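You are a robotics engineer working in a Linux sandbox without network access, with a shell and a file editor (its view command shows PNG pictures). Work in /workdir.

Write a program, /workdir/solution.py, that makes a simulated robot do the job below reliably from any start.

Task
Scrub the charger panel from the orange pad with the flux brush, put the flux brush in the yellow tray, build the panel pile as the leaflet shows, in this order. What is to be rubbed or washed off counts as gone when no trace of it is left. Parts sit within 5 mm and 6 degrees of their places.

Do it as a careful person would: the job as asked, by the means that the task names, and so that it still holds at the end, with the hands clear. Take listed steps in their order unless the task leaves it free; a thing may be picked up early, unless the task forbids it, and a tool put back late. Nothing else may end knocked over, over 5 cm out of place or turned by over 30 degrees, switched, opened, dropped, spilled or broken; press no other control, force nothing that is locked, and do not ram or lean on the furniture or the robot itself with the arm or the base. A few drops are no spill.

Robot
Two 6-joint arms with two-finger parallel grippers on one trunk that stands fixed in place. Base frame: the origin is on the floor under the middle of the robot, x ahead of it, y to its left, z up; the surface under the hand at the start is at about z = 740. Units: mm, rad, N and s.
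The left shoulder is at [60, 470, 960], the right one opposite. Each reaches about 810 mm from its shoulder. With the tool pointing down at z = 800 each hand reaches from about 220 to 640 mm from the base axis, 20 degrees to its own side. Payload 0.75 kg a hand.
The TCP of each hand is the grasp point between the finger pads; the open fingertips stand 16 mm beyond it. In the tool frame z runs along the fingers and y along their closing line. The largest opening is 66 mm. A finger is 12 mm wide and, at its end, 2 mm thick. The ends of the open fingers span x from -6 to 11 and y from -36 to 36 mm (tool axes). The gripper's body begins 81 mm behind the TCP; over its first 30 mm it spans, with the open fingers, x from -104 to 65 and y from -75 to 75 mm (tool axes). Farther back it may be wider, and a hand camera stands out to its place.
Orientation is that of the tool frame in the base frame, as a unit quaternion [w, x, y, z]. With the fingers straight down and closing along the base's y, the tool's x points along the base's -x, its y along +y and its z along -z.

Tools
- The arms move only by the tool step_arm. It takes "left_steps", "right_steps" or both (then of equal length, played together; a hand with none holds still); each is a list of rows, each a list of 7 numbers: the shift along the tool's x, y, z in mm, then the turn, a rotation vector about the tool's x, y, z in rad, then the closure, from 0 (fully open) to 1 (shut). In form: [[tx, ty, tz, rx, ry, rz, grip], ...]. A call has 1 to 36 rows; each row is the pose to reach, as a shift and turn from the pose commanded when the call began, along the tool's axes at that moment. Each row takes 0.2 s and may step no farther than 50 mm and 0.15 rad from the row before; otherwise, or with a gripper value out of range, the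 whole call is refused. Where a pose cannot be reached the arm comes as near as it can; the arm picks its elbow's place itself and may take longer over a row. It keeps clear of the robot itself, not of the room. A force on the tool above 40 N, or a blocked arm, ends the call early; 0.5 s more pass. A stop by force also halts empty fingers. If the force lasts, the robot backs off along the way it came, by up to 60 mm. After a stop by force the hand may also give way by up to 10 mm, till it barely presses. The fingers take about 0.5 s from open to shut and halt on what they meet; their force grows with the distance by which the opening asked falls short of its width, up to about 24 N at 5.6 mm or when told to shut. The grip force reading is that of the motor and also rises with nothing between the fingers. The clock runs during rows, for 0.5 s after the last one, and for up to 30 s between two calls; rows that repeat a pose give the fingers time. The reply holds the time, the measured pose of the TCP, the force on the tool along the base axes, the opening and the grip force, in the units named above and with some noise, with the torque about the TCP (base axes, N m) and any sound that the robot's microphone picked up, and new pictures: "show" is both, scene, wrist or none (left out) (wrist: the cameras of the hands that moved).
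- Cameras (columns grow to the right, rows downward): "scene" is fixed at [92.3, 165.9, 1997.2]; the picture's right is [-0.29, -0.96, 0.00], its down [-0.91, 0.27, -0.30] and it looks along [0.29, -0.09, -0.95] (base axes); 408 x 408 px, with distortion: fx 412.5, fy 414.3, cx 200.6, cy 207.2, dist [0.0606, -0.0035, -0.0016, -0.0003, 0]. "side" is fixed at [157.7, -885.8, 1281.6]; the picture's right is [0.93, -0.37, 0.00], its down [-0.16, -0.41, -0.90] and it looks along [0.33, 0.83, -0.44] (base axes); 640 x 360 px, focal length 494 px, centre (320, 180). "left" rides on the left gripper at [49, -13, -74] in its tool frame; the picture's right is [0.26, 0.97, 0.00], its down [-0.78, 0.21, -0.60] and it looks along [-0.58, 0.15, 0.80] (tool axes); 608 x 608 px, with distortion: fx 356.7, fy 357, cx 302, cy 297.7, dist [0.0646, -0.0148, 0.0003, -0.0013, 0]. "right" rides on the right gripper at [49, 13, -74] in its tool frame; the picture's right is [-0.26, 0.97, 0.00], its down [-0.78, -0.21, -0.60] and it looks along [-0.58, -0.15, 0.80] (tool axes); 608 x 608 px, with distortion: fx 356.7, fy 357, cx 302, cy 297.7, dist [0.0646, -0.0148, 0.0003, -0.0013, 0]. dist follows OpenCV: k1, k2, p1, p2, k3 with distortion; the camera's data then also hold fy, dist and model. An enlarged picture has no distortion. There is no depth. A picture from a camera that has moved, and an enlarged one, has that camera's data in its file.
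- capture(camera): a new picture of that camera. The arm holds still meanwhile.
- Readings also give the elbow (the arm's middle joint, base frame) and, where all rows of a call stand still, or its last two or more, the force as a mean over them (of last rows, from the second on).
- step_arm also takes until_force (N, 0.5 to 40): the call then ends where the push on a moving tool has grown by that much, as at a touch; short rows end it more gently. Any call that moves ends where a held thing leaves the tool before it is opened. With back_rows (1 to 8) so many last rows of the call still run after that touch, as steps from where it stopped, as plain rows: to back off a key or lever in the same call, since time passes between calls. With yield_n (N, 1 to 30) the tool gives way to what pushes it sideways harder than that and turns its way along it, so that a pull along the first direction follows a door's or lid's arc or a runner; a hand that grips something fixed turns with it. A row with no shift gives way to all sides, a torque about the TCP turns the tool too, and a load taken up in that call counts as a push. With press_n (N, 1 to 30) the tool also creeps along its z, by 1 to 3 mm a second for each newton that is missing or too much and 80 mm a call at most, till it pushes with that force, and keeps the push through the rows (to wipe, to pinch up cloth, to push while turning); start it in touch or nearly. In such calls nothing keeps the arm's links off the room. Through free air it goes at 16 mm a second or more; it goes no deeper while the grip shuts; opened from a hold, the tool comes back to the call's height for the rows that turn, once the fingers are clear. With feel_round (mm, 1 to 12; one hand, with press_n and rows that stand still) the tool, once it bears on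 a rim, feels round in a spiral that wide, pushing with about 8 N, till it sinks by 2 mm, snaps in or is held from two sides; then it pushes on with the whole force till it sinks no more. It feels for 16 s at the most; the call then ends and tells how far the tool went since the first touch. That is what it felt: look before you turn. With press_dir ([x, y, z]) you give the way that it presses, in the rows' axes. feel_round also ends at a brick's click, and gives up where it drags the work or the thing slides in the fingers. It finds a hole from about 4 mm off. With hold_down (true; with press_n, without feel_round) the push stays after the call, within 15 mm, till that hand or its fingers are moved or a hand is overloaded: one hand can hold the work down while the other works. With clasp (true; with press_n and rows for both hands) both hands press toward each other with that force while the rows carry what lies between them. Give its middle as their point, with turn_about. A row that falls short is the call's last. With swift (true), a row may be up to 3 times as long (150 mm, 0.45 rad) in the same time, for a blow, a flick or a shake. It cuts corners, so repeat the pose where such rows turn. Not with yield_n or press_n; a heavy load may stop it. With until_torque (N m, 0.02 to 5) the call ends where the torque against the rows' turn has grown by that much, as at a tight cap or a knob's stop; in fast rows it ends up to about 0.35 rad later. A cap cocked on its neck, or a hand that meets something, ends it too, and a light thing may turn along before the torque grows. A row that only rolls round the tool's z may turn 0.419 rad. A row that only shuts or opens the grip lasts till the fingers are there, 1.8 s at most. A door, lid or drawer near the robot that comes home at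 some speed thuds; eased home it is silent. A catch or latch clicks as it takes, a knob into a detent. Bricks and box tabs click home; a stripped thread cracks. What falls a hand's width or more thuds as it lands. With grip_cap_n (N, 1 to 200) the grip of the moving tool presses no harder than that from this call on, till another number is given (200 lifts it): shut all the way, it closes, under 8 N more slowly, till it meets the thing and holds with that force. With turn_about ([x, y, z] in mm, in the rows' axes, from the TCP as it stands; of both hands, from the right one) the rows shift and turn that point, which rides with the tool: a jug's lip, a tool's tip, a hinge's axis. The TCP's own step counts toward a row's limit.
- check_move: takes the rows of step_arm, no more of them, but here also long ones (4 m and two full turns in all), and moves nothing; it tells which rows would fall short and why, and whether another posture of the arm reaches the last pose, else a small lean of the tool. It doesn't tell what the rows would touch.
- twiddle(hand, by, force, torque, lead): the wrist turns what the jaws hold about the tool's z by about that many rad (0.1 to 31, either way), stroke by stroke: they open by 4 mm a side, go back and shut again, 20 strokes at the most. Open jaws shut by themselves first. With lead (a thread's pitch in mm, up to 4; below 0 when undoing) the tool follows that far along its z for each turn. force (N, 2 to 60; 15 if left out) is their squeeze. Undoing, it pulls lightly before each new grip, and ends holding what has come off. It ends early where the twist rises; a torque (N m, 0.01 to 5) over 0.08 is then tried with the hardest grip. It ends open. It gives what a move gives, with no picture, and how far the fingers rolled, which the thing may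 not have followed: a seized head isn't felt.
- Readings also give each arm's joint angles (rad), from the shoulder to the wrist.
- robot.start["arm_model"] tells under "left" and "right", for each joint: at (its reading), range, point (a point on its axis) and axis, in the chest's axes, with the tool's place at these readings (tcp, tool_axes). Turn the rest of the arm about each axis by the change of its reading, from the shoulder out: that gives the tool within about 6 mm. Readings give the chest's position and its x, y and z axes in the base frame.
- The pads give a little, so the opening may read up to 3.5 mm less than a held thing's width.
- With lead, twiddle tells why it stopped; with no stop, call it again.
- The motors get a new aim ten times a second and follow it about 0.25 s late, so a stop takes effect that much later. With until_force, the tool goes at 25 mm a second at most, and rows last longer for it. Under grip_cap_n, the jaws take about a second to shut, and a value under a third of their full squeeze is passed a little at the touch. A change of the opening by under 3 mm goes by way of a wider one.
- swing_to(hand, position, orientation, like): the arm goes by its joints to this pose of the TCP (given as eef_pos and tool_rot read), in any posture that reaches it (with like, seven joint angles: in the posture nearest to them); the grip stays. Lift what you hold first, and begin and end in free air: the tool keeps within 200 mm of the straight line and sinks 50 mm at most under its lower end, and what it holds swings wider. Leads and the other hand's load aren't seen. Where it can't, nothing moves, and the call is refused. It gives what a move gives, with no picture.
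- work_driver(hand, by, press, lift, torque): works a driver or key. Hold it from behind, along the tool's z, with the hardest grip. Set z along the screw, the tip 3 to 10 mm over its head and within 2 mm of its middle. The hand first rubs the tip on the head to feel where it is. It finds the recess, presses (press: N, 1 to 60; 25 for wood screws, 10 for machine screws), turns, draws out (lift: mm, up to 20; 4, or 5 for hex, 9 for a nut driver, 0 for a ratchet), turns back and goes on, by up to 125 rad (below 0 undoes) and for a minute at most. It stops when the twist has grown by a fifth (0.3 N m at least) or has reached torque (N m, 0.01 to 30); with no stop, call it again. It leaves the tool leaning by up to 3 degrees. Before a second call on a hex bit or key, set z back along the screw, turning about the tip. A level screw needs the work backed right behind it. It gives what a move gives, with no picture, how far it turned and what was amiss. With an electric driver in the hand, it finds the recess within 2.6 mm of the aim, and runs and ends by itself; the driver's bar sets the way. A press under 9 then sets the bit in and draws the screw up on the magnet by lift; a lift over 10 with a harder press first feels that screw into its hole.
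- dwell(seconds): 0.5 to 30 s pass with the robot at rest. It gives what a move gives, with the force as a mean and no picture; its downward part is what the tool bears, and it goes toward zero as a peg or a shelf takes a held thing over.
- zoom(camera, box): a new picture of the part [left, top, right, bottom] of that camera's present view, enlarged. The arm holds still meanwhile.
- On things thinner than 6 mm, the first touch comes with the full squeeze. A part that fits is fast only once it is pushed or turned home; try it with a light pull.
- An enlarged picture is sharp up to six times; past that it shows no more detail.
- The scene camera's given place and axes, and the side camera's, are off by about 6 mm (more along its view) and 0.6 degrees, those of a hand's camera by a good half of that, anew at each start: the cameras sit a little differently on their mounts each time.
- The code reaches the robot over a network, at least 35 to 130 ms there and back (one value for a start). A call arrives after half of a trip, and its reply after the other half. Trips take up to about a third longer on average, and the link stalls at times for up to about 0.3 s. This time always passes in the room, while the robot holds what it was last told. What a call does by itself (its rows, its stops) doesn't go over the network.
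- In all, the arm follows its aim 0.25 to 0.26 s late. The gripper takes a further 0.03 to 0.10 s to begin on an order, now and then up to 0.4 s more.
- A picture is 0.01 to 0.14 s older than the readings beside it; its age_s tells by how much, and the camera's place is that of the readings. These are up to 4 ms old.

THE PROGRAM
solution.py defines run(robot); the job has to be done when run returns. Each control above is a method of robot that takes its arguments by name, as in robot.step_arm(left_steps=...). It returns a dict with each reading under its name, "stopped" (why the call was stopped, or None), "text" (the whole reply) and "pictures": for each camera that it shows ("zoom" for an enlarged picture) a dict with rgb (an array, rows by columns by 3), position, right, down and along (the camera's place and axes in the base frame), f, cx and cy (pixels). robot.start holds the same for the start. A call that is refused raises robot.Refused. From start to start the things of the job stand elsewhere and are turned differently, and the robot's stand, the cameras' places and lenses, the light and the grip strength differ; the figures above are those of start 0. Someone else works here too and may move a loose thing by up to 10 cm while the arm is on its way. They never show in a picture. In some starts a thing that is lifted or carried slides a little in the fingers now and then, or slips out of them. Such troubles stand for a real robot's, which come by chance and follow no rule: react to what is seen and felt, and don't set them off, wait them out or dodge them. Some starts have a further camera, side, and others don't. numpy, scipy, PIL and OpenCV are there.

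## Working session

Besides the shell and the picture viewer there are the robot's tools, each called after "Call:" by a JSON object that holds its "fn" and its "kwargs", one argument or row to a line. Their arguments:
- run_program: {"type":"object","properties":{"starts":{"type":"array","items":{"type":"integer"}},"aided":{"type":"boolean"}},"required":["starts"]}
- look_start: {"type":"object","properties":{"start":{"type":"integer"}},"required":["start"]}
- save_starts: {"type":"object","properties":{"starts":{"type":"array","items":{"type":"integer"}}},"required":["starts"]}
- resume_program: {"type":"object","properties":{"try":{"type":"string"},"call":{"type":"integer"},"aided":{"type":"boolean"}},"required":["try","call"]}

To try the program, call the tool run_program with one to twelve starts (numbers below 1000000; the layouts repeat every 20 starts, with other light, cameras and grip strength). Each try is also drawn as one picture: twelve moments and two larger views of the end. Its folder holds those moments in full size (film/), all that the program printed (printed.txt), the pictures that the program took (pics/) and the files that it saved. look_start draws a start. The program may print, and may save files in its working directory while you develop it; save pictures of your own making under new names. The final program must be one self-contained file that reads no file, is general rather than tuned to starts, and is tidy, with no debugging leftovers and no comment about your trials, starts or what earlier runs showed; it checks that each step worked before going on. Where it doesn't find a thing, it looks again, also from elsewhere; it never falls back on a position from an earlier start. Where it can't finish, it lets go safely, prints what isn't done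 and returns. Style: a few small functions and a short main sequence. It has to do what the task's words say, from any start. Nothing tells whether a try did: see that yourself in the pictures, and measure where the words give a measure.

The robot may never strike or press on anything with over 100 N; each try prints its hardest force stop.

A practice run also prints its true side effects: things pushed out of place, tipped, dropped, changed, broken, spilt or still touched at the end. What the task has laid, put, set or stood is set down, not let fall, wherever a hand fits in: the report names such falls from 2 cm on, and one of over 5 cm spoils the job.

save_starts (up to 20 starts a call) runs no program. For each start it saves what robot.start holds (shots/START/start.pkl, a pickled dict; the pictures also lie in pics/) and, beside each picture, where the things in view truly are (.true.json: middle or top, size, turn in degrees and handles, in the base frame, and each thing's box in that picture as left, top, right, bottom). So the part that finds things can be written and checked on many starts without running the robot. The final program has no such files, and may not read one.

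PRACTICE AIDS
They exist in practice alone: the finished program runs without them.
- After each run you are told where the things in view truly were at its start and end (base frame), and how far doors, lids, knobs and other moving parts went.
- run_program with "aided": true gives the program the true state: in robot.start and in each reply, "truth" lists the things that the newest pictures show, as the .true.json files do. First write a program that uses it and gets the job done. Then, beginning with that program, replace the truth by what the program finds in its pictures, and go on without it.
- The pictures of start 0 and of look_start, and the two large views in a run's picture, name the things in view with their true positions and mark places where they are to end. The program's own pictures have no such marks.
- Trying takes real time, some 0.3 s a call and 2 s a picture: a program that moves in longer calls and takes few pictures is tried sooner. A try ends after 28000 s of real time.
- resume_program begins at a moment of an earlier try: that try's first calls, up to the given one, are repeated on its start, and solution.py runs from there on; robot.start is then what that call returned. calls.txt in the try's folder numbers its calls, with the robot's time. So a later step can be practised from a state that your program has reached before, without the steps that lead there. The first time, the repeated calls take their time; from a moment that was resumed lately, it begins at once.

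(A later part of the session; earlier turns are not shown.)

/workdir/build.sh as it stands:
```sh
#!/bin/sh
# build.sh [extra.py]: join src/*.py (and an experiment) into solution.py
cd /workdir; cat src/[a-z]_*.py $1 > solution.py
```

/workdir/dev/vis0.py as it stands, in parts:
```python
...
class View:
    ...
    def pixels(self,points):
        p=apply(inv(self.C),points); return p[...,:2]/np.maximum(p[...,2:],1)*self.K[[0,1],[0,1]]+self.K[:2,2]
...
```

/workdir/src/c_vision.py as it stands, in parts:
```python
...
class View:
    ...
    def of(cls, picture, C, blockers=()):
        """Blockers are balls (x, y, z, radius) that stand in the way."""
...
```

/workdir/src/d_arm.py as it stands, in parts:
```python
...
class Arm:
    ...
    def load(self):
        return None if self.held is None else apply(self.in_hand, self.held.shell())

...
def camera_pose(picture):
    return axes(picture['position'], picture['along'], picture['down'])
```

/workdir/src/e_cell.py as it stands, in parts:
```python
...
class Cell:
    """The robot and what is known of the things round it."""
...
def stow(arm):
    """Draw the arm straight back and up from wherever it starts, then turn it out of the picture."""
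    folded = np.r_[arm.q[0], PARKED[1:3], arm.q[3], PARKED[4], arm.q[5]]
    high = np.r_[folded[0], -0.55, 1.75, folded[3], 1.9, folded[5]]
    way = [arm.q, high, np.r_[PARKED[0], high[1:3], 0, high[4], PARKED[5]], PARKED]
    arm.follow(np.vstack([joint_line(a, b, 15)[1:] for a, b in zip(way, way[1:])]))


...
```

```bash
cd /workdir; cat src/d_arm.py
```

```text
# ---------------------------------------------------------------- the arms

SIDE = {'left': 1.0, 'right': -1.0}
UPPER_ARM, CRANK, FOREARM, HAND = 305.85, 0.19595, 300.0, 199.7
LOW = np.array([-2.0, -1.5, 0.50, -2.9, 0.22, -2.9])
HIGH = np.array([2.2, 1.17, 2.8, 2.9, 2.08, 2.9])
PARKED = np.array([1.85, -0.8, 2.25, 0.0, 1.6, 0.6])
FRICTION = np.array([2.0, 13.0, 7.0, 3.5, 4.0, 3.0]) / 1000
LEVER = np.array([550.0, 550.0, 400.0, 200.0, 200.0, 100.0])
WIDE = 66.0


def turns(axis, angles):
    """A stack of rotations about the y (1) or z (2) axis."""
    R = np.tile(np.eye(3), (len(angles), 1, 1))
    i, j = (axis + 1) % 3, (axis + 2) % 3
    R[:, i, i] = R[:, j, j] = np.cos(angles)
    R[:, j, i], R[:, i, j] = np.sin(angles), -np.sin(angles)
    return R


def links(hand, q):
    """Shoulder, elbows, wrists and tool poses for a stack of joint vectors."""
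    q = np.atleast_2d(q) * [-SIDE[hand], 1, 1, -SIDE[hand], 1, -SIDE[hand]]
    shoulder, waist = np.array([60, 470 * SIDE[hand], 960]), turns(2, q[:, 0])
    elbow = shoulder + UPPER_ARM * (waist @ turns(1, q[:, 1] + CRANK))[:, :, 2]
    forearm = waist @ turns(1, q[:, 1] + q[:, 2])
    wrist, T = elbow + FOREARM * forearm[:, :, 2], np.tile(np.eye(4), (len(q), 1, 1))
    T[:, :3, :3] = forearm @ turns(2, q[:, 3]) @ turns(1, q[:, 4]) @ turns(2, q[:, 5])
    T[:, :3, 3] = wrist + HAND * T[:, :3, 2]
    return shoulder, elbow, wrist, T


def forward(hand, q):
    return links(hand, q)[3][0]


def inverse(hand, T, slack=0.0):
    """The joints that put the tool at T, or None."""
    way = T[:3, 3] - HAND * T[:3, 2] - [60, 470 * SIDE[hand], 960]
    length, heading, sign = np.linalg.norm(way), np.arctan2(way[1], way[0]), -SIDE[hand]
    bend = np.arccos(np.clip((length ** 2 - UPPER_ARM ** 2 - FOREARM ** 2) / (2 * UPPER_ARM * FOREARM), -1, 1))
    lift = np.arccos(way[2] / length) - np.arctan2(FOREARM * np.sin(bend), UPPER_ARM + FOREARM * np.cos(bend))
    M = (rot((0, 0, heading)) @ rot((0, lift + bend, 0))).T @ T[:3, :3]
    q = np.array([sign * heading, lift - CRANK, bend + CRANK, sign * np.arctan2(M[1, 2], M[0, 2]),
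                  np.arccos(np.clip(M[2, 2], -1, 1)), sign * np.arctan2(M[2, 1], -M[2, 0])])
    return q if np.all(q > LOW - slack) and np.all(q < HIGH + slack) else None


def finger_balls(opening):
    return np.array([(x + sx * wide, sy * (opening / 2 + out), z, radius) for sx in (-1, 1) for sy in (-1, 1)
                     for x, wide, out, z, radius in ((2.5, 3, 1, 13, 3), (2, 5, 2, 7, 3.5), (2, 7, 3.5, 0, 4), (2, 9, 5.5, -9, 5),
                                                     (1, 11, 8, -19, 6), (1, 14, 10, -30, 8), (0, 16, 12, -44, 10), (0, 14, 14, -62, 12))])


def body_balls(hand):
    rail = [(x, y, z, 8) for x in (-14, 14) for y in np.linspace(-69, 69, 9) for z in (-87, -101)]
    lens = [(55, -14.5 * SIDE[hand], -86, 12), (35, -12 * SIDE[hand], -92, 8), (26, 25, -104, 7), (26, -25, -104, 7)]
    return np.array(rail + lens + [(-98, 0, -122, 25), (-72, 0, -130, 24), (-45, 0, -130, 18), (-10, 0, -123, 32), (0, 0, -160, 36)])


def gaps(balls, blocks):
    """For each set of balls, the least gap to any of the blocks (inverse poses, half sizes)."""
    back, half = blocks
    local = np.abs(np.einsum('bij,npj->npbi', back[:, :3, :3], balls[..., :3], optimize=True) + back[:, :3, 3]) - half
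    outside = np.linalg.norm(np.maximum(local, 0), axis=-1) + np.minimum(local.max(-1), 0)
    return (outside.min(-1) - balls[..., 3]).min(-1)


def between(A, B, mm=8.0, rad=0.04):
    """Poses on the straight way from A to B, without A."""
    turn = twist(inv(A) @ B)[3:]
    count = int(max(distance(A, B) / mm, np.linalg.norm(turn) / rad)) + 1
    return [pose((B[:3, 3] - A[:3, 3]) * k) @ A @ pose(turn=turn * k) for k in np.arange(1, count + 1) / count]


def joint_line(a, b, mm=25.0):
    return np.linspace(a, b, 2 + int(np.abs(b - a) @ LEVER / mm))


class Arm:
    def __init__(self, cell, hand):
        self.cell, self.hand = cell, hand
        self.errors = np.zeros(12)           # offsets of the six joints and of the camera on its mount
        self.mount = inv(self.read_pose()) @ camera_pose(cell.robot.start['pictures'][hand])
        self.sent = self.read_joints()
        self.lead = np.array([-FRICTION, FRICTION])
        self.heading = np.zeros(6)
        self.opening, self.held, self.in_hand = WIDE, None, None

    def reading(self, name):
        return self.cell.reply[f'{self.hand}_{name}']

    def read_pose(self):
        return pose(self.reading('eef_pos'), Rotation.from_quat(np.roll(self.reading('tool_rot'), -1)).as_rotvec())

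    def read_joints(self):
        return np.delete(np.array(self.reading('joint angles'), float), 2)

    @property
    def q(self):
        return self.read_joints() + self.errors[:6]

    @property
    def tool(self):
        return forward(self.hand, self.q)

    def camera(self, joints, errors):
        return forward(self.hand, joints + errors[:6]) @ self.mount @ pose(errors[6:9], errors[9:])

    def balls(self, q, opening=None, load=None, skip=0):
        """The arm as balls (x, y, z, radius) for a stack of joint vectors, without the first `skip` rings of the fingers."""
        fingers = finger_balls(self.opening if opening is None else opening).reshape(4, -1, 4)[:, skip:].reshape(-1, 4)
        local = np.vstack([fingers, body_balls(self.hand)] + ([] if load is None else [level(load, 1.0)]))
        shoulder, elbow, wrist, T = links(self.hand, q)
        points = [np.einsum('nij,pj->npi', T[:, :3, :3], local[:, :3]) + T[:, None, :3, 3]]
        points += [(a + (b - a) * k)[:, None] for a, b in ((wrist, elbow), (elbow, shoulder)) for k in np.arange(6) / 6]
        radii = np.r_[local[:, 3], [36] * 6, [45] * 6]
        return np.dstack([np.hstack(points), np.tile(radii, (len(T), 1))])

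    def clearance(self, q, blocks, **how):
        """The least gap to the blocks or between the hand and its own arm, for a stack of joint vectors."""
        balls = self.balls(q, **how)
        hand, own = balls[:, :-14, None], balls[:, None, -10:]
        inner = (np.linalg.norm(hand[..., :3] - own[..., :3], axis=-1) - hand[..., 3] - own[..., 3]).min((1, 2))
        return np.minimum(gaps(balls, blocks), inner + 15)

    def load(self):
        return None if self.held is None else apply(self.in_hand, self.held.shell())

    def sag(self, q):
        reach = UPPER_ARM * np.sin(q[1] + CRANK) + FOREARM * np.sin(q[1] + q[2])
        return np.array([0, 3.2e-5 * reach, 0.0075, 0, 0, 0])

    def send(self, commands, openings):
        """Play joint commands as rows."""
        poses = links(self.hand, commands)[3]
        while len(poses):
            back, rows = inv(forward(self.hand, self.sent)), []
            while len(rows) < min(36, len(poses)) and (not rows or np.linalg.norm(rows[-1][3:6]) < 2.2):
                rows.append([*map(float, twist(back @ poses[len(rows)])), float(1 - openings[len(rows)] / WIDE)])
            stopped = self.cell.call('step_arm', **{f'{self.hand}_steps': rows})['stopped']
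            count = len(rows)
            self.sent, self.opening = commands[count - 1], openings[count - 1]
            if stopped:
                self.take_over()
                raise Trouble(f'the {self.hand} arm stopped: {stopped}')
            poses, commands, openings = poses[count:], commands[count:], openings[count:]

    def take_over(self):
        """After an early stop, command the place where the arm stands."""
        self.sent, self.heading = self.read_joints() + self.sag(self.q) * -1, np.zeros(6)
        T = forward(self.hand, self.sent)
        self.cell.call('swing_to', hand=self.hand, position=T[:3, 3].tolist(), like=np.insert(self.sent, 2, 0).tolist(),
                       orientation=np.roll(Rotation.from_matrix(T[:3, :3]).as_quat(), 1).tolist())

    def follow(self, path, openings=None, pace=1.0, dead=0.25):
        """Go through joint vectors; each joint's command leads by its sag and its friction."""
        openings = np.broadcast_to(self.opening if openings is None else openings, len(path))
        commands, grips, last, turned = [self.sent], [self.opening], self.q, self.q
        for q, opening in zip(path, openings):
            going = np.abs(q - turned) * LEVER > dead
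            self.heading = np.where(going, np.sign(q - turned), self.heading)
            turned = np.where(going, q, turned)
            lead = self.lead.mean(0) + self.heading * (self.lead[1] - self.lead[0]) / 2
            commands.append(q - self.errors[:6] - self.sag(q) + lead)
            grips.append(opening)
        commands, poses = np.array(commands), links(self.hand, commands)[3]
        rows = [max(distance(a, b) / 42, np.linalg.norm(twist(inv(a) @ b)[3:]) / 0.115, np.abs(p - q).max() / 0.2) / pace + 1e-6
                for a, b, p, q in zip(poses, poses[1:], commands, commands[1:])]
        clock = np.r_[0, np.cumsum(rows)]
        ticks = np.linspace(0, clock[-1], int(clock[-1]) + 2)[1:]
        ticks = np.r_[ticks, ticks[-1]]
        self.send(np.array([np.interp(ticks, clock, column) for column in commands.T]).T, np.interp(ticks, clock, grips))

    def learn(self):
        """Note how far the command leads each joint that has just come to rest in free air."""
        seen = self.sent - self.read_joints() + self.sag(self.q)
        for joint, heading in enumerate(self.heading):
            if heading:
                side = int(heading > 0)
                self.lead[side, joint] = np.clip(seen[joint], -FRICTION[joint] * 2 - 0.015, FRICTION[joint] * 2 + 0.015)
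                if self.lead[1, joint] < self.lead[0, joint]:
                    self.lead[1 - side, joint] = self.lead[side, joint]

    def settle(self, q, within=1.0, tries=5):
        for _ in range(tries):
            self.learn()
            off = twist(inv(self.tool) @ forward(self.hand, q))
            if np.linalg.norm(off[:3]) < within and np.linalg.norm(off[3:]) < within * 0.006:
                break
            still = np.abs(q - self.q) * LEVER < 0.4 * within
            self.heading[still] = 0
            self.follow([np.where(still, self.q, q)], dead=0.01)

    def joints(self, poses):
        path = [inverse(self.hand, T, 0.1) for T in poses]
        if any(q is None for q in path) or np.abs(np.diff([self.q] + path, axis=0)).max() > 1:
            raise Trouble(f'the {self.hand} arm cannot reach')
        return path

    def glide(self, *poses, pace=0.5, within=None):
        """Move the tool on straight lines; with `within`, correct it till it is that many mm from the last pose."""
        path = self.joints([T for A, B in zip((self.tool,) + poses, poses) for T in between(A, B)])
        self.follow(path, pace=pace)
        if within:
            self.settle(path[-1], within)

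    def grip(self, opening):
        self.send(np.array([self.sent] * 2), [opening] * 2)
        return self.reading('grip_width')

    def route(self, goal, margin=22):
        """Joint vectors on a free way to the goal, by way of as few random postures as it takes."""
        blocks, load, start = self.cell.blocks(self, [self.held]), self.load(), self.q
        ends = np.minimum(self.clearance([start, goal], blocks, load=load) - 2, margin)

        def free(a, b):
            path = joint_line(a, b)
            need = np.minimum(margin, np.minimum(*[gap + np.abs(path - end) @ LEVER / 25 for gap, end in zip(ends, (start, goal))]))
            return all(np.all(self.clearance(path[k::4], blocks, load=load) > need[k::4]) for k in range(min(4, len(path))))

        trees, rng = ([[start]], [[goal]]), np.random.default_rng(0)
        ways = [[start, goal]] if free(start, goal) else []
        for attempt in range(600):
            if ways and (len(ways[0]) == 2 or attempt > 25):
                break
            via = start + (goal - start) * rng.choice([0, 1, rng.random()]) + [0, -0.2, 0, 0, 0, 0]
            via = np.clip(via + rng.normal(size=6) * [0.4, 0.4, 0.4, 0.6, 0.5, 0.8] * min(1.5, 0.3 + attempt / 60), LOW, HIGH)
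            if self.clearance(via, blocks, load=load)[0] < margin:
                continue
            nearest = [[tree[0]] + sorted(tree[1:], key=lambda way: np.abs(way[-1] - via) @ LEVER)[:2] for tree in trees]
            grown = [next((way + [via] for way in near if free(way[-1], via)), None) for near in nearest]
            if all(grown):
                ways.append(grown[0] + grown[1][-2::-1])
            for tree, way in zip(trees, grown):
                tree += [way] if way else []
        if not ways:
            raise Trouble(f'no free way for the {self.hand} arm')
        way = min(ways, key=lambda way: (np.abs(np.diff(way, axis=0)) @ LEVER).sum())
        return np.vstack([joint_line(a, b, 15)[1:] for a, b in zip(way, way[1:])])

    def travel(self, goal, within=None):
        """Go to a pose or a joint vector round whatever is in the way."""
        goal = goal if goal.ndim == 1 else inverse(self.hand, goal, 0.1)
        if goal is None:
            raise Trouble(f'the {self.hand} arm cannot reach')
        self.follow(self.route(goal))
        if within:
            self.settle(goal, within)

    def park(self):
        if np.abs(self.q - PARKED).max() > 0.15:
            self.travel(PARKED)


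def camera_pose(picture):
    return axes(picture['position'], picture['along'], picture['down'])
```

```bash
cd /workdir; cat src/e_cell.py dev/debug.py dev/x1.py
```

```text
# ---------------------------------------------------------------- the workplace

ON_BENCH = spread((30, 30, 0.01), (0.01, 0.01, 15))
ALL_ROUND = np.arange(0, 360, 10) * DEG
LAYOUT = [('carrier', [('carrier', np.eye(4))], 1), ('tray', [('tray', np.eye(4))], 1),
          ('pad', [('pad', np.eye(4)), ('panel', raised(PARTS_DOWN, PAD))], 1),
          ('panel', [('panel', np.eye(4))], 5), ('brush', [('brush', ON_ITS_SIDE)], 1)]


def place(group, T):
    return [Thing(kind, T @ local) for kind, local in group]


def upright(thing):
    """A frame at the thing whose z axis points up."""
    return pose(thing.T[:3, 3])


class Cell:
    """The robot and what is known of the things round it."""

    def __init__(self, robot):
        self.robot, self.reply = robot, robot.start
        self.scene = robot.start['pictures']['scene']
        self.scene_error = np.zeros(6)
        self.things, self.fixed = [], [((-260, -620, 760), (170, 620, 835)), ((0, -2000, 0), (2000, 2000, BENCH)),
                                       ((-230, -40, 0), (-130, 40, 2000))]
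        self.arms = [Arm(self, 'left'), Arm(self, 'right')]

    def call(self, name, **arguments):
        try:
            reply = getattr(self.robot, name)(**arguments)
        except self.robot.Refused as refusal:
            raise Trouble(f'{name} was refused: {refusal}')
        if 'left_eef_pos' in reply:
            self.reply = reply
        for arm in self.arms:
            if arm.held:
                arm.held.T = arm.tool @ arm.in_hand
        return reply

    def all(self, *kinds):
        return [thing for thing in self.things if thing.kind in kinds]

    def one(self, kind):
        return self.all(kind)[0]

    def but(self, things):
        return [thing for thing in self.things if thing not in things]

    def blocks(self, arm=None, without=()):
        """Everything that this arm must keep clear of, as inverse poses and half sizes of boxes."""
        boxes = [(np.eye(4), *box) for box in self.fixed]
        boxes += [(thing.T, *box) for thing in self.but(without) for box in thing.model.blocks]
        for other in self.arms:
            if arm and other is not arm:
                balls = other.balls(other.q)[0]
                boxes += [(np.eye(4), (part[:, :3] - part[:, 3:]).min(0), (part[:, :3] + part[:, 3:]).max(0))
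                          for part in (balls[:-12], balls[-12:-9], balls[-9:-6], balls[-6:])]
        return (np.array([inv(T @ pose(np.add(low, high) / 2)) for T, low, high in boxes]),
                np.array([np.subtract(high, low) / 2 for _, low, high in boxes]))

    def scene_camera(self, error):
        return camera_pose(self.scene) @ pose(error[:3], error[3:])

    def scene_view(self, points):
        """An enlarged picture of these points from the scene camera."""
        C = self.scene_camera(self.scene_error)
        pixels, size = View.of(self.scene, C).pixels(points), len(self.scene['rgb'])
        half = np.clip(np.ptp(pixels, axis=0).max() / 2 + 8, size / 12, size / 2)
        middle = np.clip((pixels.min(0) + pixels.max(0)) / 2, half, size - half)
        box = [int(round(v)) for v in (*(middle - half), *(middle + half))]
        blockers = np.vstack([arm.balls(arm.q)[0] + [0, 0, 0, 4] for arm in self.arms])
        return View.of(self.call('zoom', camera='scene', box=box)['pictures']['zoom'], C, blockers)

    def close_up(self, things, margin=15):
        points = np.vstack([apply(thing.T, thing.shell()) for thing in things])
        return self.scene_view(np.vstack([points + [dx, dy, 0] for dx in (-margin, margin) for dy in (-margin, margin)]))

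    def overview(self):
        return self.scene_view([(x, y, BENCH) for x in (200, 760) for y in (-560, 620)])

    def hand_view(self, arm):
        picture = self.call('capture', camera=arm.hand)['pictures'][arm.hand]
        fingers = finger_balls(arm.reading('grip_width'))
        fingers = np.c_[apply(arm.tool, fingers[:, :3]), fingers[:, 3] + 1.5]
        return View.of(picture, arm.camera(arm.read_joints(), arm.errors), fingers)


def candidates(view, group, centre, reach, yaws=ALL_ROUND):
    """Where on the bench the group may stand, best first, as (score, pose)."""
    T = flat(*centre, 0)
    return [(score, D @ T) for score, D in search(view, place(group, T), T[:3, 3], reach, -np.asarray(yaws), 4.0, -UP)]


def facing_right(view, things, choices):
    """Of the turns that look much alike, the one that fits best."""
    def agreement(things):
        drawn, owner = draw(view, things)
        mask = cv2.dilate((owner > 0).astype(np.uint8), np.ones((5, 5))) > view.hidden
        a, b = [(image - cv2.GaussianBlur(image, (0, 0), 6))[mask] for image in (np.float32(drawn), np.float32(view.rgb))]
        return (a * b).sum() / np.sqrt((a * a).sum() * (b * b).sum() + 1)

    hub, tried = upright(things[0]), []
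    for turn in choices:
        spun = moved(things, hub @ pose(turn=(0, 0, turn)) @ inv(hub))
        found = fit(view, spun, hub, ON_BENCH, reaches=(6, 3))
        tried.append((agreement(moved(spun, found.D)), moved(spun, found.D)))
    return max(tried, key=lambda item: item[0])[1]


def confirm(cell, things):
    """Look closely at things that were found roughly; returns the picture if they are there, and corrects their poses."""
    view = cell.close_up(things)
    found = fit(view, things, upright(things[0]), ON_BENCH, reaches=(16, 8, 4))
    for thing in things:
        thing.T = found.D @ thing.T
    for thing in things:
        count = {'carrier': 4, 'panel': 2}.get(thing.kind)
        if count:
            thing.T = facing_right(view, [thing], np.arange(count) * 2 * np.pi / count)[0].T
    found = fit(view, things, upright(things[0]), ON_BENCH, reaches=(4, 3))
    return view if found.holds(share=0.4 if len(things) > 1 or things[0].kind == 'leaflet' else 0.6) else None


def discover(cell, overview, group, centre, reach, count=1, yaws=ALL_ROUND):
    """Find that many groups of things which are not known yet; returns each with its close picture."""
    found, tried = [], []
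    for _, T in candidates(overview, group, centre, reach, yaws):
        taken = [thing.T for thing in cell.all(group[0][0])] + tried
        if T[0, 3] < 190 or any(np.linalg.norm((T @ group[0][1] - other)[:2, 3]) < 60 for other in taken):
            continue
        things = place(group, T)
        tried.append(things[0].T)
        view = confirm(cell, things)
        if view:
            cell.things += things
            found.append((things, view))
        if len(found) == count or len(tried) > count + 3:
            break
    return found


def survey(cell):
    """Find all the things, and from them the shelf and the wall cabinet."""
    sights = []
    for name, group, count in LAYOUT + [('rack', RACK, 1), ('leaflet', [('leaflet', LEANING)], 1)]:
        middle = np.mean([thing.T[:2, 3] for thing in cell.all('panel', 'carrier')] or [(480, 0)], axis=0)
        centre, reach, yaws = {'rack': (middle + [0, 370], 180, np.arange(-130, -49, 5) * DEG),
                               'leaflet': (middle + [200, -60], 200, np.arange(-110, -69, 5) * DEG)}.get(name, ((480, 0), 560, ALL_ROUND))
        for attempt in range(3):
            overview = cell.overview() if attempt or not sights else overview
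            found = discover(cell, overview, group, centre, reach, count, yaws)
            sights, count = sights + found, count - len(found)
            if not count:
                break
        else:
            raise Trouble(f'no {name} was found')
    left = cell.one('holder').T[1, 3] + 150
    cell.fixed += [((middle[0], left, 0), (2000, 2000, 2000)), ((middle[0] + 290, -2000, 1050), (2000, 2000, 2000))]
    return sights


def stow(arm):
    """Draw the arm straight back and up from wherever it starts, then turn it out of the picture."""
    folded = np.r_[arm.q[0], PARKED[1:3], arm.q[3], PARKED[4], arm.q[5]]
    high = np.r_[folded[0], -0.55, 1.75, folded[3], 1.9, folded[5]]
    way = [arm.q, high, np.r_[PARKED[0], high[1:3], 0, high[4], PARKED[5]], PARKED]
    arm.follow(np.vstack([joint_line(a, b, 15)[1:] for a, b in zip(way, way[1:])]))


def viewpoints(cell, arm, count):
    """Postures, as unlike each other as can be, from which the hand's camera sees a panel."""
    rng, blocks, options = np.random.default_rng(0), cell.blocks(arm), []
    panels = [panel for panel in cell.all('panel') if panel.T[2, 2] > 0]
    for _ in range(1500):
        panel = panels[rng.integers(len(panels))]
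        C = axes((0, 0, 0), (*rng.uniform(-0.7, 0.7, 2), -1), (0, 1, 0)) @ pose(turn=(0, 0, rng.uniform(-np.pi, np.pi)))
        q = inverse(arm.hand, pose(panel.T[:3, 3] - C[:3, 2] * rng.uniform(200, 260)) @ C @ inv(arm.mount))
        if q is not None and np.abs(q[[3, 5]]).max() < 2 and q[2] > 0.8 and arm.clearance(q, blocks)[0] > 55:
            options.append(q)
    if len(options) < count:
        raise Trouble(f'the {arm.hand} hand has no view of a panel')
    chosen = [min(options, key=lambda q: np.abs(q[3:] - [0, 1.3, 0.5]).sum())]
    while len(chosen) < count:
        chosen.append(max(options, key=lambda q: min(np.linalg.norm((q - c) * [2, 2, 1, 1, 1.5, 0.5]) for c in chosen)))
    return chosen[:1] + sorted(chosen[1:], key=lambda q: q[5])


def adjust(cell, panels, sightings):
    """Fit the errors of both arms and of all cameras, and the panels' places, to every sighting."""
    def unpack(x):
        return x[:6], (x[6:18], x[18:30]), [panel.T @ flat(*v, 0) for panel, v in zip(panels, x[30:].reshape(-1, 3))]

    def residuals(x):
        scene, errors, poses = unpack(x)
        out = [x / sigma]
        for arm, joints, view, matches in sightings:
            C = arm.camera(joints, errors[cell.arms.index(arm)]) if arm else cell.scene_camera(scene)
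            out.append(misses(replace(view, C=C), poses, matches).ravel())
        return np.concatenate(out)

    per_arm = np.r_[np.array([0.7, 0.7, 0.7, 3, 3, 3]) * DEG, spread(2.5, 0.3)]
    sigma = np.r_[spread((5, 5, 10), 0.5), per_arm, per_arm, np.tile([100, 100, 1], len(panels))]
    start = np.r_[cell.scene_error, cell.arms[0].errors, cell.arms[1].errors, np.zeros(3 * len(panels))]
    solved = least_squares(residuals, start, x_scale='jac', loss='soft_l1', max_nfev=10)
    before = cell.scene_camera(cell.scene_error)
    cell.scene_error, errors, poses = unpack(solved.x)
    for arm, found in zip(cell.arms, errors):
        arm.errors = found
    for thing in cell.but(panels):
        seen = cell.scene_camera(cell.scene_error) @ inv(before) @ thing.T
        eye, height = cell.scene_camera(cell.scene_error)[:3, 3], thing.T[2, 3]
        point = eye + (seen[:3, 3] - eye) * (height - eye[2]) / (seen[2, 3] - eye[2])
        thing.T = pose(point - thing.T[:3, 3]) @ thing.T
    for panel, T in zip(panels, poses):
        panel.T = T


def calibrate(cell, sights):
    """Let each hand look at the panels from several sides, to learn where it truly is."""
    panels = [panel for panel in cell.all('panel') if panel.T[2, 2] > 0]
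    sightings = []
    for things, view in sights:
        if things[0] in panels:
            matches = fit(view, things, upright(things[0]), spread(20, 2), reaches=(4, 3)).matches
            sightings.append((None, None, view, [matches[0] + panels.index(things[0])] + matches[1:]))
    for arm in cell.arms:
        seen = 0
        for q in viewpoints(cell, arm, 5):
            arm.travel(q)
            view = cell.hand_view(arm)
            centre = view.C[:3, 3] + view.C[:3, 2] * 230
            near = [panel for panel in panels if np.linalg.norm(panel.T[:3, 3] - centre) < 230]
            fits = [fit(view, panels, view.C, spread(15, 5), start=D, reaches=(12, 6, 3)) for _, D in
                    search(view, near, centre, 25 if seen else 60, np.array([0] if seen else [-4, 0, 4]) * DEG, 2.5)[:1 if seen else 3]]
            best = max(fits, key=lambda found: found.good, default=None)
            if best and best.holds(20):
                sightings.append((arm, arm.read_joints(), view, best.matches))
                adjust(cell, panels, sightings)
                seen += 1
        arm.park()
        if seen < 3:
            raise Trouble(f'the {arm.hand} hand could not be calibrated')



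import pickle, time, traceback
np.set_printoptions(precision=2, suppress=True, linewidth=170)
def truth_errors(cell, truth):
    names={'panel':'charger panel','carrier':'panel carrier','brush':'flux brush','tray':'yellow tray','pad':'orange pad','holder':'sheet holder','separator':'separator sheet','cover':'cardboard cover','leaflet':'leaflet'}
    out=[]
    for t in cell.things:
        c=[u for u in truth if u['name']==names[t.kind] and 'centre' in u]
        if c:
            u=min(c,key=lambda u:np.linalg.norm(u['centre'][:2]-t.T[:2,3]))
            out.append(f"{t.kind[:4]} {np.round(t.T[:2,3]-u['centre'][:2],1)} {(yaw_of(t.T)/DEG-u['yaw']+180)%360-180:.1f}")
    print('; '.join(out))
def save_state(cell,name='state.pkl'):
    pickle.dump(dict(things=[(t.kind,t.T) for t in cell.things],fixed=cell.fixed,scene=cell.scene,scene_error=cell.scene_error,
        arms=[dict(errors=a.errors,mount=a.mount,sent=a.sent,lead=a.lead,heading=a.heading,opening=a.opening,in_hand=a.in_hand,held=cell.things.index(a.held) if a.held else None) for a in cell.arms],reply={k:v for k,v in cell.reply.items() if k!='pictures'}),open(name,'wb'))
def load_state(robot,path,moving=True):
    s=pickle.load(open(path,'rb'))
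    robot.start.setdefault('pictures',{})
    for k in ('scene','left','right'): robot.start['pictures'].setdefault(k,s['scene'])
    cell=Cell(robot); cell.things=[Thing(*t) for t in s['things']]; cell.fixed=s['fixed']; cell.scene=s['scene']; cell.scene_error=s['scene_error']
    for a,d in zip(cell.arms,s['arms']):
        for k,v in d.items():
            if moving or k in('errors','mount'): setattr(a,k,v)
        if a.held is not None: a.held=cell.things[a.held]
    return cell
def run(robot):
    t0=time.time(); cell=Cell(robot)
    for arm in cell.arms: stow(arm)
    sights=survey(cell); print('survey',time.time()-t0,cell.reply['time']); truth_errors(cell,robot.start['truth'])
    calibrate(cell,sights); print('calib',time.time()-t0,cell.reply['time']); truth_errors(cell,robot.start['truth'])
    print(cell.scene_error/spread(1,1),[a.errors/np.r_[[DEG]*6,spread(1,1)] for a in cell.arms])
    save_state(cell)
```

```bash
cd /workdir; ls shots/0 shots/0/pics start0/pics pics | head -60; cat runs/007_start0/calls.txt | cut -c1-200; cat runs/007_start0/printed.txt | tail -20; python3 -c "
import json;d=json.load(open('shots/0/pics/000_scene.true.json'));print(json.dumps(d)[:3500])"
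```

```text
pics:
a.png
b.png
c.png
m0.png
m1.png

shots/0:
pics
start.pkl

shots/0/pics:
000_left.json
000_left.png
000_left.true.json
000_right.json
000_right.png
000_right.true.json
000_scene.json
000_scene.png
000_scene.true.json
000_side.json
000_side.png
000_side.true.json

start0/pics:
000_left.json
000_left.png
000_right.json
000_right.png
000_scene.json
000_scene.png
000_side.json
000_side.png
1 5.1 s step_arm
2 10.1 s step_arm
3 10.3 s zoom
4 12.4 s zoom
5 13.8 s zoom
6 14.8 s zoom
7 15.4 s zoom
8 16.2 s zoom
9 17.1 s zoom
10 19.2 s zoom
11 20.6 s zoom
12 21.5 s zoom
13 22.3 s zoom
14 23.4 s zoom
15 24.6 s zoom
16 26.4 s zoom
17 27.7 s zoom
18 28.8 s zoom
19 29.7 s zoom
20 30.7 s zoom
Traceback (most recent call last):
  File "solution.py", line 914, in run
    sights=survey(cell); print('survey',time.time()-t0,cell.reply['time']); truth_errors(cell,robot.start['truth'])
  File "solution.py", line 797, in survey
    raise Trouble(f'no {name} was found')
<run_path>.Trouble: no carrier was found
{"time_s": 0.0, "things": [{"name": "flux brush", "centre": [371.0, -242.0, 747.0], "size": [182.0, 14.0, 63.0], "yaw": 96.0, "tilt": 90, "foot_top_z": [740.0, 754.0], "box": [272, 205, 331, 220]}, {"name": "charger panel", "centre": [389.0, 37.0, 754.0], "size": [160.0, 86.0, 18.0], "yaw": 95.0, "tilt": 180, "foot_top_z": [745.0, 763.0], "box": [185, 208, 244, 252]}, {"name": "yellow tray", "top": [585.0, -382.0, 744.0], "size": [97.0, 232.0], "yaw": -83.0}, {"name": "panel carrier", "centre": [575.0, 34.0, 778.0], "size": [218.0, 204.0, 76.0], "yaw": -89.0, "tilt": 0, "foot_top_z": [740.0, 816.0], "box": [156, 131, 242, 216]}, {"name": "charger panel", "centre": [477.0, -185.0, 749.0], "size": [160.0, 86.0, 18.0], "yaw": 85.0, "tilt": 0, "foot_top_z": [740.0, 758.0], "box":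 [245, 171, 300, 204]}, {"name": "charger panel", "centre": [608.0, -192.0, 749.0], "size": [160.0, 86.0, 18.0], "yaw": -86.0, "tilt": 0, "foot_top_z": [740.0, 758.0], "box": [234, 131, 288, 170]}, {"name": "separator sheet", "centre": [588.0, 379.0, 838.0], "size": [200.0, 186.0, 2.0], "yaw": -2.0, "tilt": 92, "foot_top_z": [745.0, 931.0], "box": [71, 148, 98, 233]}, {"name": "charger panel", "centre": [375.0, 246.0, 749.0], "size": [160.0, 86.0, 18.0], "yaw": 67.0, "tilt": 0, "foot_top_z": [740.0, 758.0], "box": [123, 238, 179, 271]}, {"name": "charger panel", "centre": [509.0, 246.0, 749.0], "size": [160.0, 86.0, 18.0], "yaw": -88.0, "tilt": 0, "foot_top_z": [740.0, 758.0], "box": [112, 194, 168, 235]}, {"name": "separator sheet", "centre": [589.0, 419.0, 838.0], "size": [200.0, 186.0, 2.0], "yaw": -2.0, "tilt": 92, "foot_top_z": [745.0, 931.0], "box": [57, 152, 85, 236]}, {"name": "charger panel", "centre": [647.0, 261.0, 749.0], "size": [160.0, 86.0, 18.0], "yaw": -106.0, "tilt": 0, "foot_top_z": [740.0, 758.0], "box": [99, 163, 151, 189]}, {"name": "cardboard cover", "centre": [591.0, 462.0, 838.0], "size": [200.0, 186.0, 4.0], "yaw": -2.0, "tilt": 90, "foot_top_z": [745.0, 931.0], "box": [39, 156, 72, 239]}, {"name": "orange pad", "centre": [389.0, 37.0, 742.0], "size": [190.0, 100.0, 5.0], "yaw": -87.0, "tilt": 0, "foot_top_z": [740.0, 745.0], "box": [180, 207, 248, 256]}, {"name": "yellow tray", "centre": [585.0, -382.0, 750.0], "size": [105.0, 240.0, 20.0], "yaw": -83.0, "tilt": 0, "foot_top_z": [740.0, 760.0], "box": [287, 104, 338, 147]}]}
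```

View /workdir/runs/007_start0/film.png

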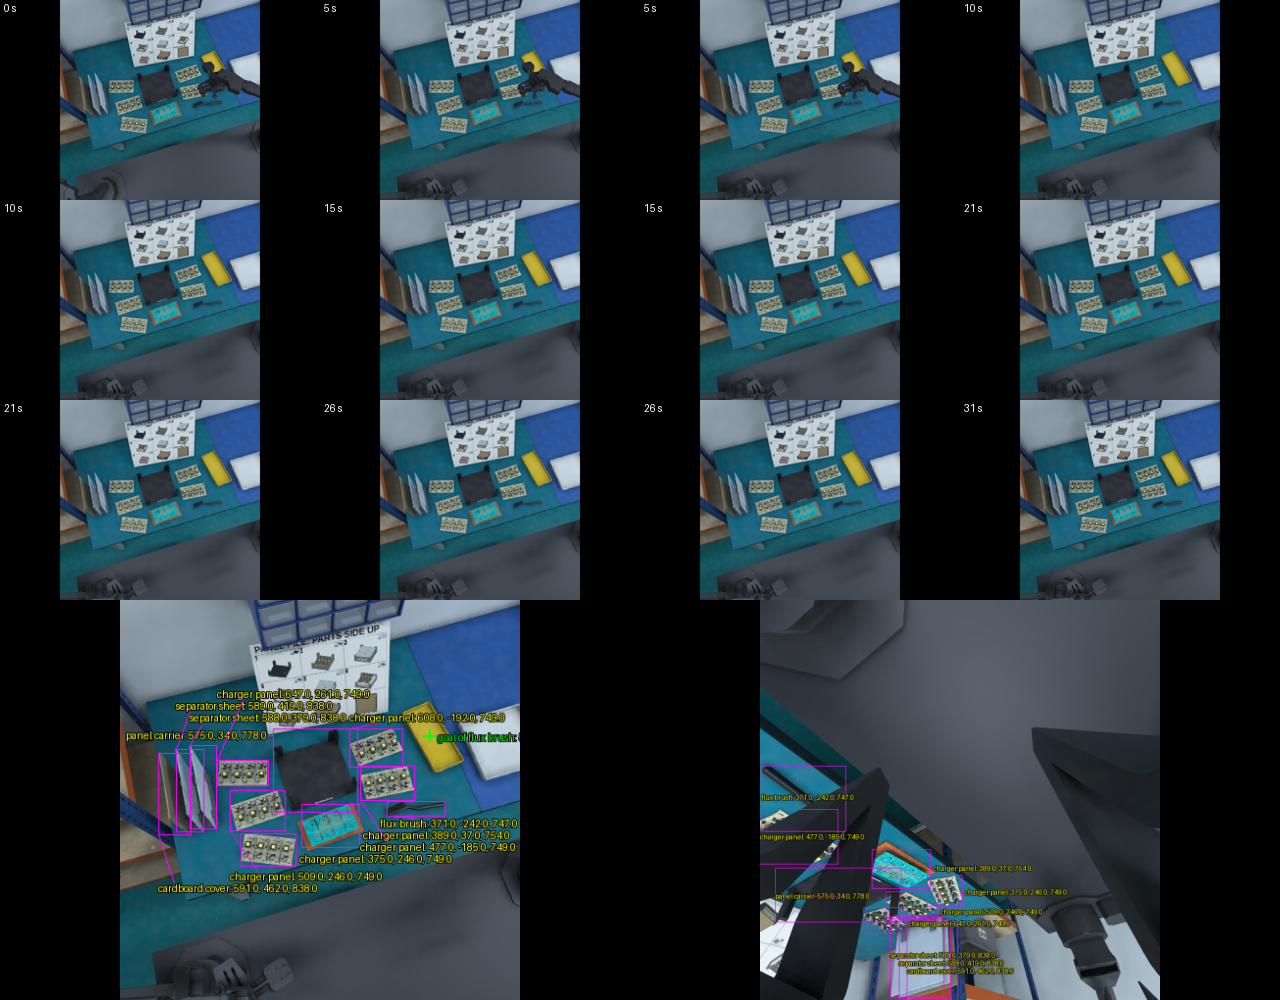

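```bash
cd /workdir; mkdir -p data; cat > dev/x2.py <<'EOF'
def run(robot):
    import os
    t0=time.time(); cell=Cell(robot)
    for arm in cell.arms: stow(arm)
    v=View.of(cell.scene,camera_pose(cell.scene))
    px=v.pixels([(x,y,z) for x in (190,900) for y in (-560,620) for z in (740,)])
    lo=np.clip(px.min(0)-5,0,408).astype(int); hi=np.clip(px.max(0)+5,0,408).astype(int)
    n=len(cell.scene['rgb'])
    tiles=[]
    S=82
    corners=cv2.convexHull(px.astype(np.float32))
    for x in range(lo[0],hi[0],S-2):
        for y in range(lo[1],hi[1],S-2):
            x0=min(x,n-S); y0=min(y,n-S)
            if cv2.pointPolygonTest(corners,(float(x0+S/2),float(y0+S/2)),True)<-S*0.6: continue
            r=robot.zoom(camera='scene',box=[int(x0),int(y0),int(x0+S),int(y0+S)])
            tiles.append(([x0,y0,x0+S,y0+S],r['pictures']['zoom']))
    full=robot.zoom(camera='scene',box=[0,0,n,n])
    name=os.path.basename(os.getcwd()).split('start')[1]
    pickle.dump(dict(start=robot.start,tiles=tiles,full=full['pictures']['zoom'],truth=full.get('truth'),reply={k:v for k,v in cell.reply.items() if k!='pictures'}),open(f'mosaic.pkl','wb'))
    print(len(tiles),time.time()-t0,os.getcwd())
EOF
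cat dev/debug.py dev/x2.py > /tmp/x.py; ./build.sh /tmp/x.py
```

```text
(no output)
```

Call:
{"fn": "run_program", "kwargs": {
  "starts": [0,1,2,3],
  "aided": true
}}

```text
start 0: the program ran to its end; ended at 13 s after 25 calls; force stops 0; side effects: none; picture: runs/008_start0/film.png
truly, at the start (base frame, mm): flux brush middle [371.0, -242.0, 747.0], turned 96.0 degrees; charger panel middle [389.0, 37.0, 754.0], turned 95.0 degrees; yellow tray top [585.0, -382.0, 744.0], turned -83.0 degrees; panel carrier middle [575.0, 34.0, 778.0], turned -89.0 degrees; charger panel middle [477.0, -185.0, 749.0], turned 85.0 degrees; charger panel middle [608.0, -192.0, 749.0], turned -86.0 degrees; separator sheet middle [588.0, 379.0, 838.0], turned -2.0 degrees; charger panel middle [375.0, 246.0, 749.0], turned 67.0 degrees; charger panel middle [509.0, 246.0, 749.0], turned -88.0 degrees; separator sheet middle [589.0, 419.0, 838.0], turned -2.0 degrees; charger panel middle [647.0, 261.0, 749.0], turned -106.0 degrees; cardboard cover middle [591.0, 462.0, 838.0], turned -2.0 degrees; orange pad middle [389.0, 37.0, 742.0], turned -87.0 degrees; yellow tray middle [585.0, -382.0, 750.0], turned -83.0 degrees
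truly, at the end (base frame, mm): flux brush middle [371.0, -242.0, 747.0], turned 96.0 degrees; charger panel middle [389.0, 37.0, 754.0], turned 95.0 degrees; yellow tray top [585.0, -382.0, 744.0], turned -83.0 degrees; panel carrier middle [575.0, 34.0, 778.0], turned -89.0 degrees; charger panel middle [477.0, -185.0, 749.0], turned 85.0 degrees; charger panel middle [608.0, -192.0, 749.0], turned -86.0 degrees; separator sheet middle [588.0, 379.0, 838.0], turned -2.0 degrees; charger panel middle [375.0, 246.0, 749.0], turned 67.0 degrees; charger panel middle [509.0, 246.0, 749.0], turned -88.0 degrees; separator sheet middle [589.0, 419.0, 838.0], turned -2.0 degrees; charger panel middle [647.0, 261.0, 749.0], turned -106.0 degrees; cardboard cover middle [591.0, 462.0, 838.0], turned -2.0 degrees
22 27.76350426673889 /workdir/runs/008_start0

start 1: the program ran to its end; ended at 12 s after 14 calls; force stops 0; side effects: none; picture: runs/008_start1/film.png
truly, at the start (base frame, mm): flux brush middle [367.0, -262.0, 747.0], turned 90.0 degrees; charger panel middle [370.0, 33.0, 754.0], turned 90.0 degrees; yellow tray top [600.0, -373.0, 744.0], turned -76.0 degrees; panel carrier middle [598.0, 46.0, 778.0], turned -88.0 degrees; charger panel middle [486.0, -175.0, 749.0], turned -93.0 degrees; charger panel middle [625.0, -176.0, 749.0], turned 76.0 degrees; separator sheet middle [573.0, 388.0, 838.0], turned -10.0 degrees; charger panel middle [373.0, 266.0, 749.0], turned -84.0 degrees; charger panel middle [503.0, 265.0, 749.0], turned -89.0 degrees; separator sheet middle [580.0, 427.0, 838.0], turned -10.0 degrees; charger panel middle [641.0, 265.0, 749.0], turned -87.0 degrees; cardboard cover middle [588.0, 470.0,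 838.0], turned -10.0 degrees; orange pad middle [370.0, 33.0, 742.0], turned -92.0 degrees; yellow tray middle [600.0, -373.0, 750.0], turned -76.0 degrees
truly, at the end (base frame, mm): flux brush middle [367.0, -262.0, 747.0], turned 90.0 degrees; charger panel middle [370.0, 33.0, 754.0], turned 90.0 degrees; yellow tray top [600.0, -373.0, 744.0], turned -76.0 degrees; panel carrier middle [598.0, 46.0, 778.0], turned -88.0 degrees; charger panel middle [486.0, -175.0, 749.0], turned -93.0 degrees; charger panel middle [625.0, -176.0, 749.0], turned 76.0 degrees; separator sheet middle [573.0, 388.0, 838.0], turned -10.0 degrees; charger panel middle [373.0, 266.0, 749.0], turned -84.0 degrees; charger panel middle [503.0, 265.0, 749.0], turned -89.0 degrees; separator sheet middle [580.0, 427.0, 838.0], turned -10.0 degrees; charger panel middle [641.0, 265.0, 749.0], turned -87.0 degrees; cardboard cover middle [588.0, 470.0, 838.0], turned -10.0 degrees
11 20.093304872512817 /workdir/runs/008_start1

start 2: the program ran to its end; ended at 11 s after 18 calls; force stops 0; side effects: none; picture: runs/008_start2/film.png
truly, at the start (base frame, mm): flux brush middle [251.0, -192.0, 747.0], turned 90.0 degrees; charger panel middle [286.0, 70.0, 754.0], turned 94.0 degrees; yellow tray top [493.0, -335.0, 744.0], turned -90.0 degrees; panel carrier middle [480.0, 93.0, 778.0], turned -96.0 degrees; charger panel middle [390.0, -156.0, 749.0], turned -88.0 degrees; charger panel middle [563.0, -167.0, 749.0], turned -85.0 degrees; separator sheet middle [547.0, 447.0, 838.0], turned 5.0 degrees; charger panel middle [275.0, 306.0, 749.0], turned -102.0 degrees; charger panel middle [419.0, 322.0, 749.0], turned -104.0 degrees; separator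 sheet middle [544.0, 487.0, 838.0], turned 5.0 degrees; charger panel middle [565.0, 318.0, 749.0], turned -82.0 degrees; cardboard cover middle [540.0, 530.0, 838.0], turned 5.0 degrees; orange pad middle [286.0, 70.0, 742.0], turned -88.0 degrees; sheet holder middle [544.0, 490.0, 762.0], turned -85.0 degrees; leaflet middle [749.0, 123.0, 873.0], turned -87.0 degrees
truly, at the end (base frame, mm): flux brush middle [251.0, -192.0, 747.0], turned 90.0 degrees; charger panel middle [286.0, 70.0, 754.0], turned 94.0 degrees; yellow tray top [493.0, -335.0, 744.0], turned -90.0 degrees; panel carrier middle [480.0, 93.0, 778.0], turned -96.0 degrees; charger panel middle [390.0, -156.0, 749.0], turned -88.0 degrees; charger panel middle [563.0, -167.0, 749.0], turned -85.0 degrees; separator sheet middle [547.0, 447.0, 838.0], turned 5.0 degrees; charger panel middle [275.0, 306.0, 749.0], turned -102.0 degrees; charger panel middle [419.0, 322.0, 749.0], turned -104.0 degrees; separator sheet middle [544.0, 487.0, 838.0], turned 5.0 degrees; charger panel middle [565.0, 318.0, 749.0], turned -82.0 degrees; cardboard cover middle [540.0, 530.0, 838.0], turned 5.0 degrees
15 19.94485068321228 /workdir/runs/008_start2

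start 3: the program ran to its end; ended at 12 s after 20 calls; force stops 0; side effects: none; picture: runs/008_start3/film.png
truly, at the start (base frame, mm): flux brush middle [369.0, -303.0, 747.0], turned 103.0 degrees; charger panel middle [385.0, -81.0, 754.0], turned 88.0 degrees; yellow tray top [621.0, -478.0, 744.0], turned -74.0 degrees; panel carrier middle [584.0, -54.0, 778.0], turned -90.0 degrees; charger panel middle [520.0, -286.0, 749.0], turned -93.0 degrees; charger panel middle [660.0, -270.0, 749.0], turned -74.0 degrees; separator sheet middle [469.0, 283.0, 838.0], turned 0.0 degrees; charger panel middle [374.0, 152.0, 749.0], turned -106.0 degrees; charger panel middle [514.0, 173.0, 749.0], turned -91.0 degrees; separator sheet middle [470.0, 323.0, 838.0], turned 0.0 degrees; charger panel middle [686.0, 169.0, 749.0], turned -100.0 degrees; cardboard cover middle [470.0, 366.0, 838.0], turned 0.0 degrees; orange pad middle [385.0, -81.0, 742.0], turned -94.0 degrees; sheet holder middle [470.0, 326.0, 762.0], turned -90.0 degrees
truly, at the end (base frame, mm): flux brush middle [369.0, -303.0, 747.0], turned 103.0 degrees; charger panel middle [385.0, -81.0, 754.0], turned 88.0 degrees; yellow tray top [621.0, -478.0, 744.0], turned -74.0 degrees; panel carrier middle [584.0, -54.0, 778.0], turned -90.0 degrees; charger panel middle [520.0, -286.0, 749.0], turned -93.0 degrees; charger panel middle [660.0, -270.0, 749.0], turned -74.0 degrees; separator sheet middle [469.0, 283.0, 838.0], turned 0.0 degrees; charger panel middle [374.0, 152.0, 749.0], turned -106.0 degrees; charger panel middle [514.0, 173.0, 749.0], turned -91.0 degrees; separator sheet middle [470.0, 323.0, 838.0], turned 0.0 degrees; charger panel middle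 [686.0, 169.0, 749.0], turned -100.0 degrees; cardboard cover middle [470.0, 366.0, 838.0], turned 0.0 degrees
17 21.669774532318115 /workdir/runs/008_start3
```

```bash
cd /workdir; ls runs/*
```

```text
runs/002_start0:
calls.txt
film.png
printed.txt
solution.py

runs/003_start0:
film.png
printed.txt
solution.py

runs/004_start0:
calls.txt
film.png
printed.txt
solution.py

runs/005_start0:
calls.txt
film.png
log.pkl
printed.txt
solution.py

runs/006_start0:
calls.txt
film.png
printed.txt
solution.py

runs/007_start0:
calls.txt
film.png
printed.txt
solution.py

runs/008_start0:
calls.txt
film
film.png
mosaic.pkl
pics
printed.txt
solution.py

runs/008_start1:
calls.txt
film
film.png
mosaic.pkl
pics
printed.txt
solution.py

runs/008_start2:
calls.txt
film
film.png
mosaic.pkl
pics
printed.txt
solution.py

runs/008_start3:
calls.txt
film
film.png
mosaic.pkl
pics
printed.txt
solution.py
```

```bash
cd /workdir; for s in 0 1 2 3; do cp runs/008_start$s/mosaic.pkl data/m$s.pkl; done; python3 - <<'EOF'
import pickle,numpy as np
d=pickle.load(open('data/m0.pkl','rb'))
sc=d['start']['pictures']['scene']; print({k:v for k,v in sc.items() if k!='rgb'})
for b,t in d['tiles'][:3]: print(b,{k:v for k,v in t.items() if k!='rgb'})
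print({k:v for k,v in d['full'].items() if k!='rgb'})
print([ (t['name']) for t in d['truth']])
print([ (t['name']) for t in d['start']['truth']])
EOF
```

```text
{'position': array([  92.3,  165.9, 1997.2]), 'right': array([-0.2868, -0.958 ,  0.    ]), 'down': array([-0.9144,  0.2737, -0.2983]), 'along': array([ 0.2858, -0.0855, -0.9545]), 'f': 412.5, 'cx': 200.6, 'cy': 207.2, 'fy': 414.3, 'dist': array([ 0.0606, -0.0035, -0.0016, -0.0003,  0.    ]), 'model': 'radial', 'age_s': 0.095}
[0, 46, 82, 128] {'position': array([  92.3,  165.9, 1997.2]), 'right': array([-0.2868, -0.958 ,  0.    ]), 'down': array([-0.9144,  0.2737, -0.2983]), 'along': array([ 0.2858, -0.0855, -0.9545]), 'f': 2087.6, 'cx': 998.7, 'cy': 799.6, 'age_s': 0.08}
[0, 126, 82, 208] {'position': array([  92.3,  165.9, 1997.2]), 'right': array([-0.2868, -0.958 ,  0.    ]), 'down': array([-0.9144,  0.2737, -0.2983]), 'along': array([ 0.2858, -0.0855, -0.9545]), 'f': 2075.1, 'cx': 997.4, 'cy': 403.0, 'age_s': 0.076}
[0, 206, 82, 288] {'position': array([  92.3,  165.9, 1997.2]), 'right': array([-0.2868, -0.958 ,  0.    ]), 'down': array([-0.9144,  0.2737, -0.2983]), 'along': array([ 0.2858, -0.0855, -0.9545]), 'f': 2075.1, 'cx': 997.8, 'cy': 5.6, 'age_s': 0.073}
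{'position': array([  92.3,  165.9, 1997.2]), 'right': array([-0.2868, -0.958 ,  0.    ]), 'down': array([-0.9144,  0.2737, -0.2983]), 'along': array([ 0.2858, -0.0855, -0.9545]), 'f': 418.3, 'cx': 200.5, 'cy': 206.5, 'age_s': 0.088}
['flux brush', 'charger panel', 'yellow tray', 'panel carrier', 'charger panel', 'charger panel', 'separator sheet', 'charger panel', 'charger panel', 'separator sheet', 'charger panel', 'cardboard cover']
['flux brush', 'charger panel', 'yellow tray', 'panel carrier', 'charger panel', 'charger panel', 'separator sheet', 'charger panel', 'charger panel', 'separator sheet', 'charger panel', 'cardboard cover', 'orange pad', 'yellow tray']
```

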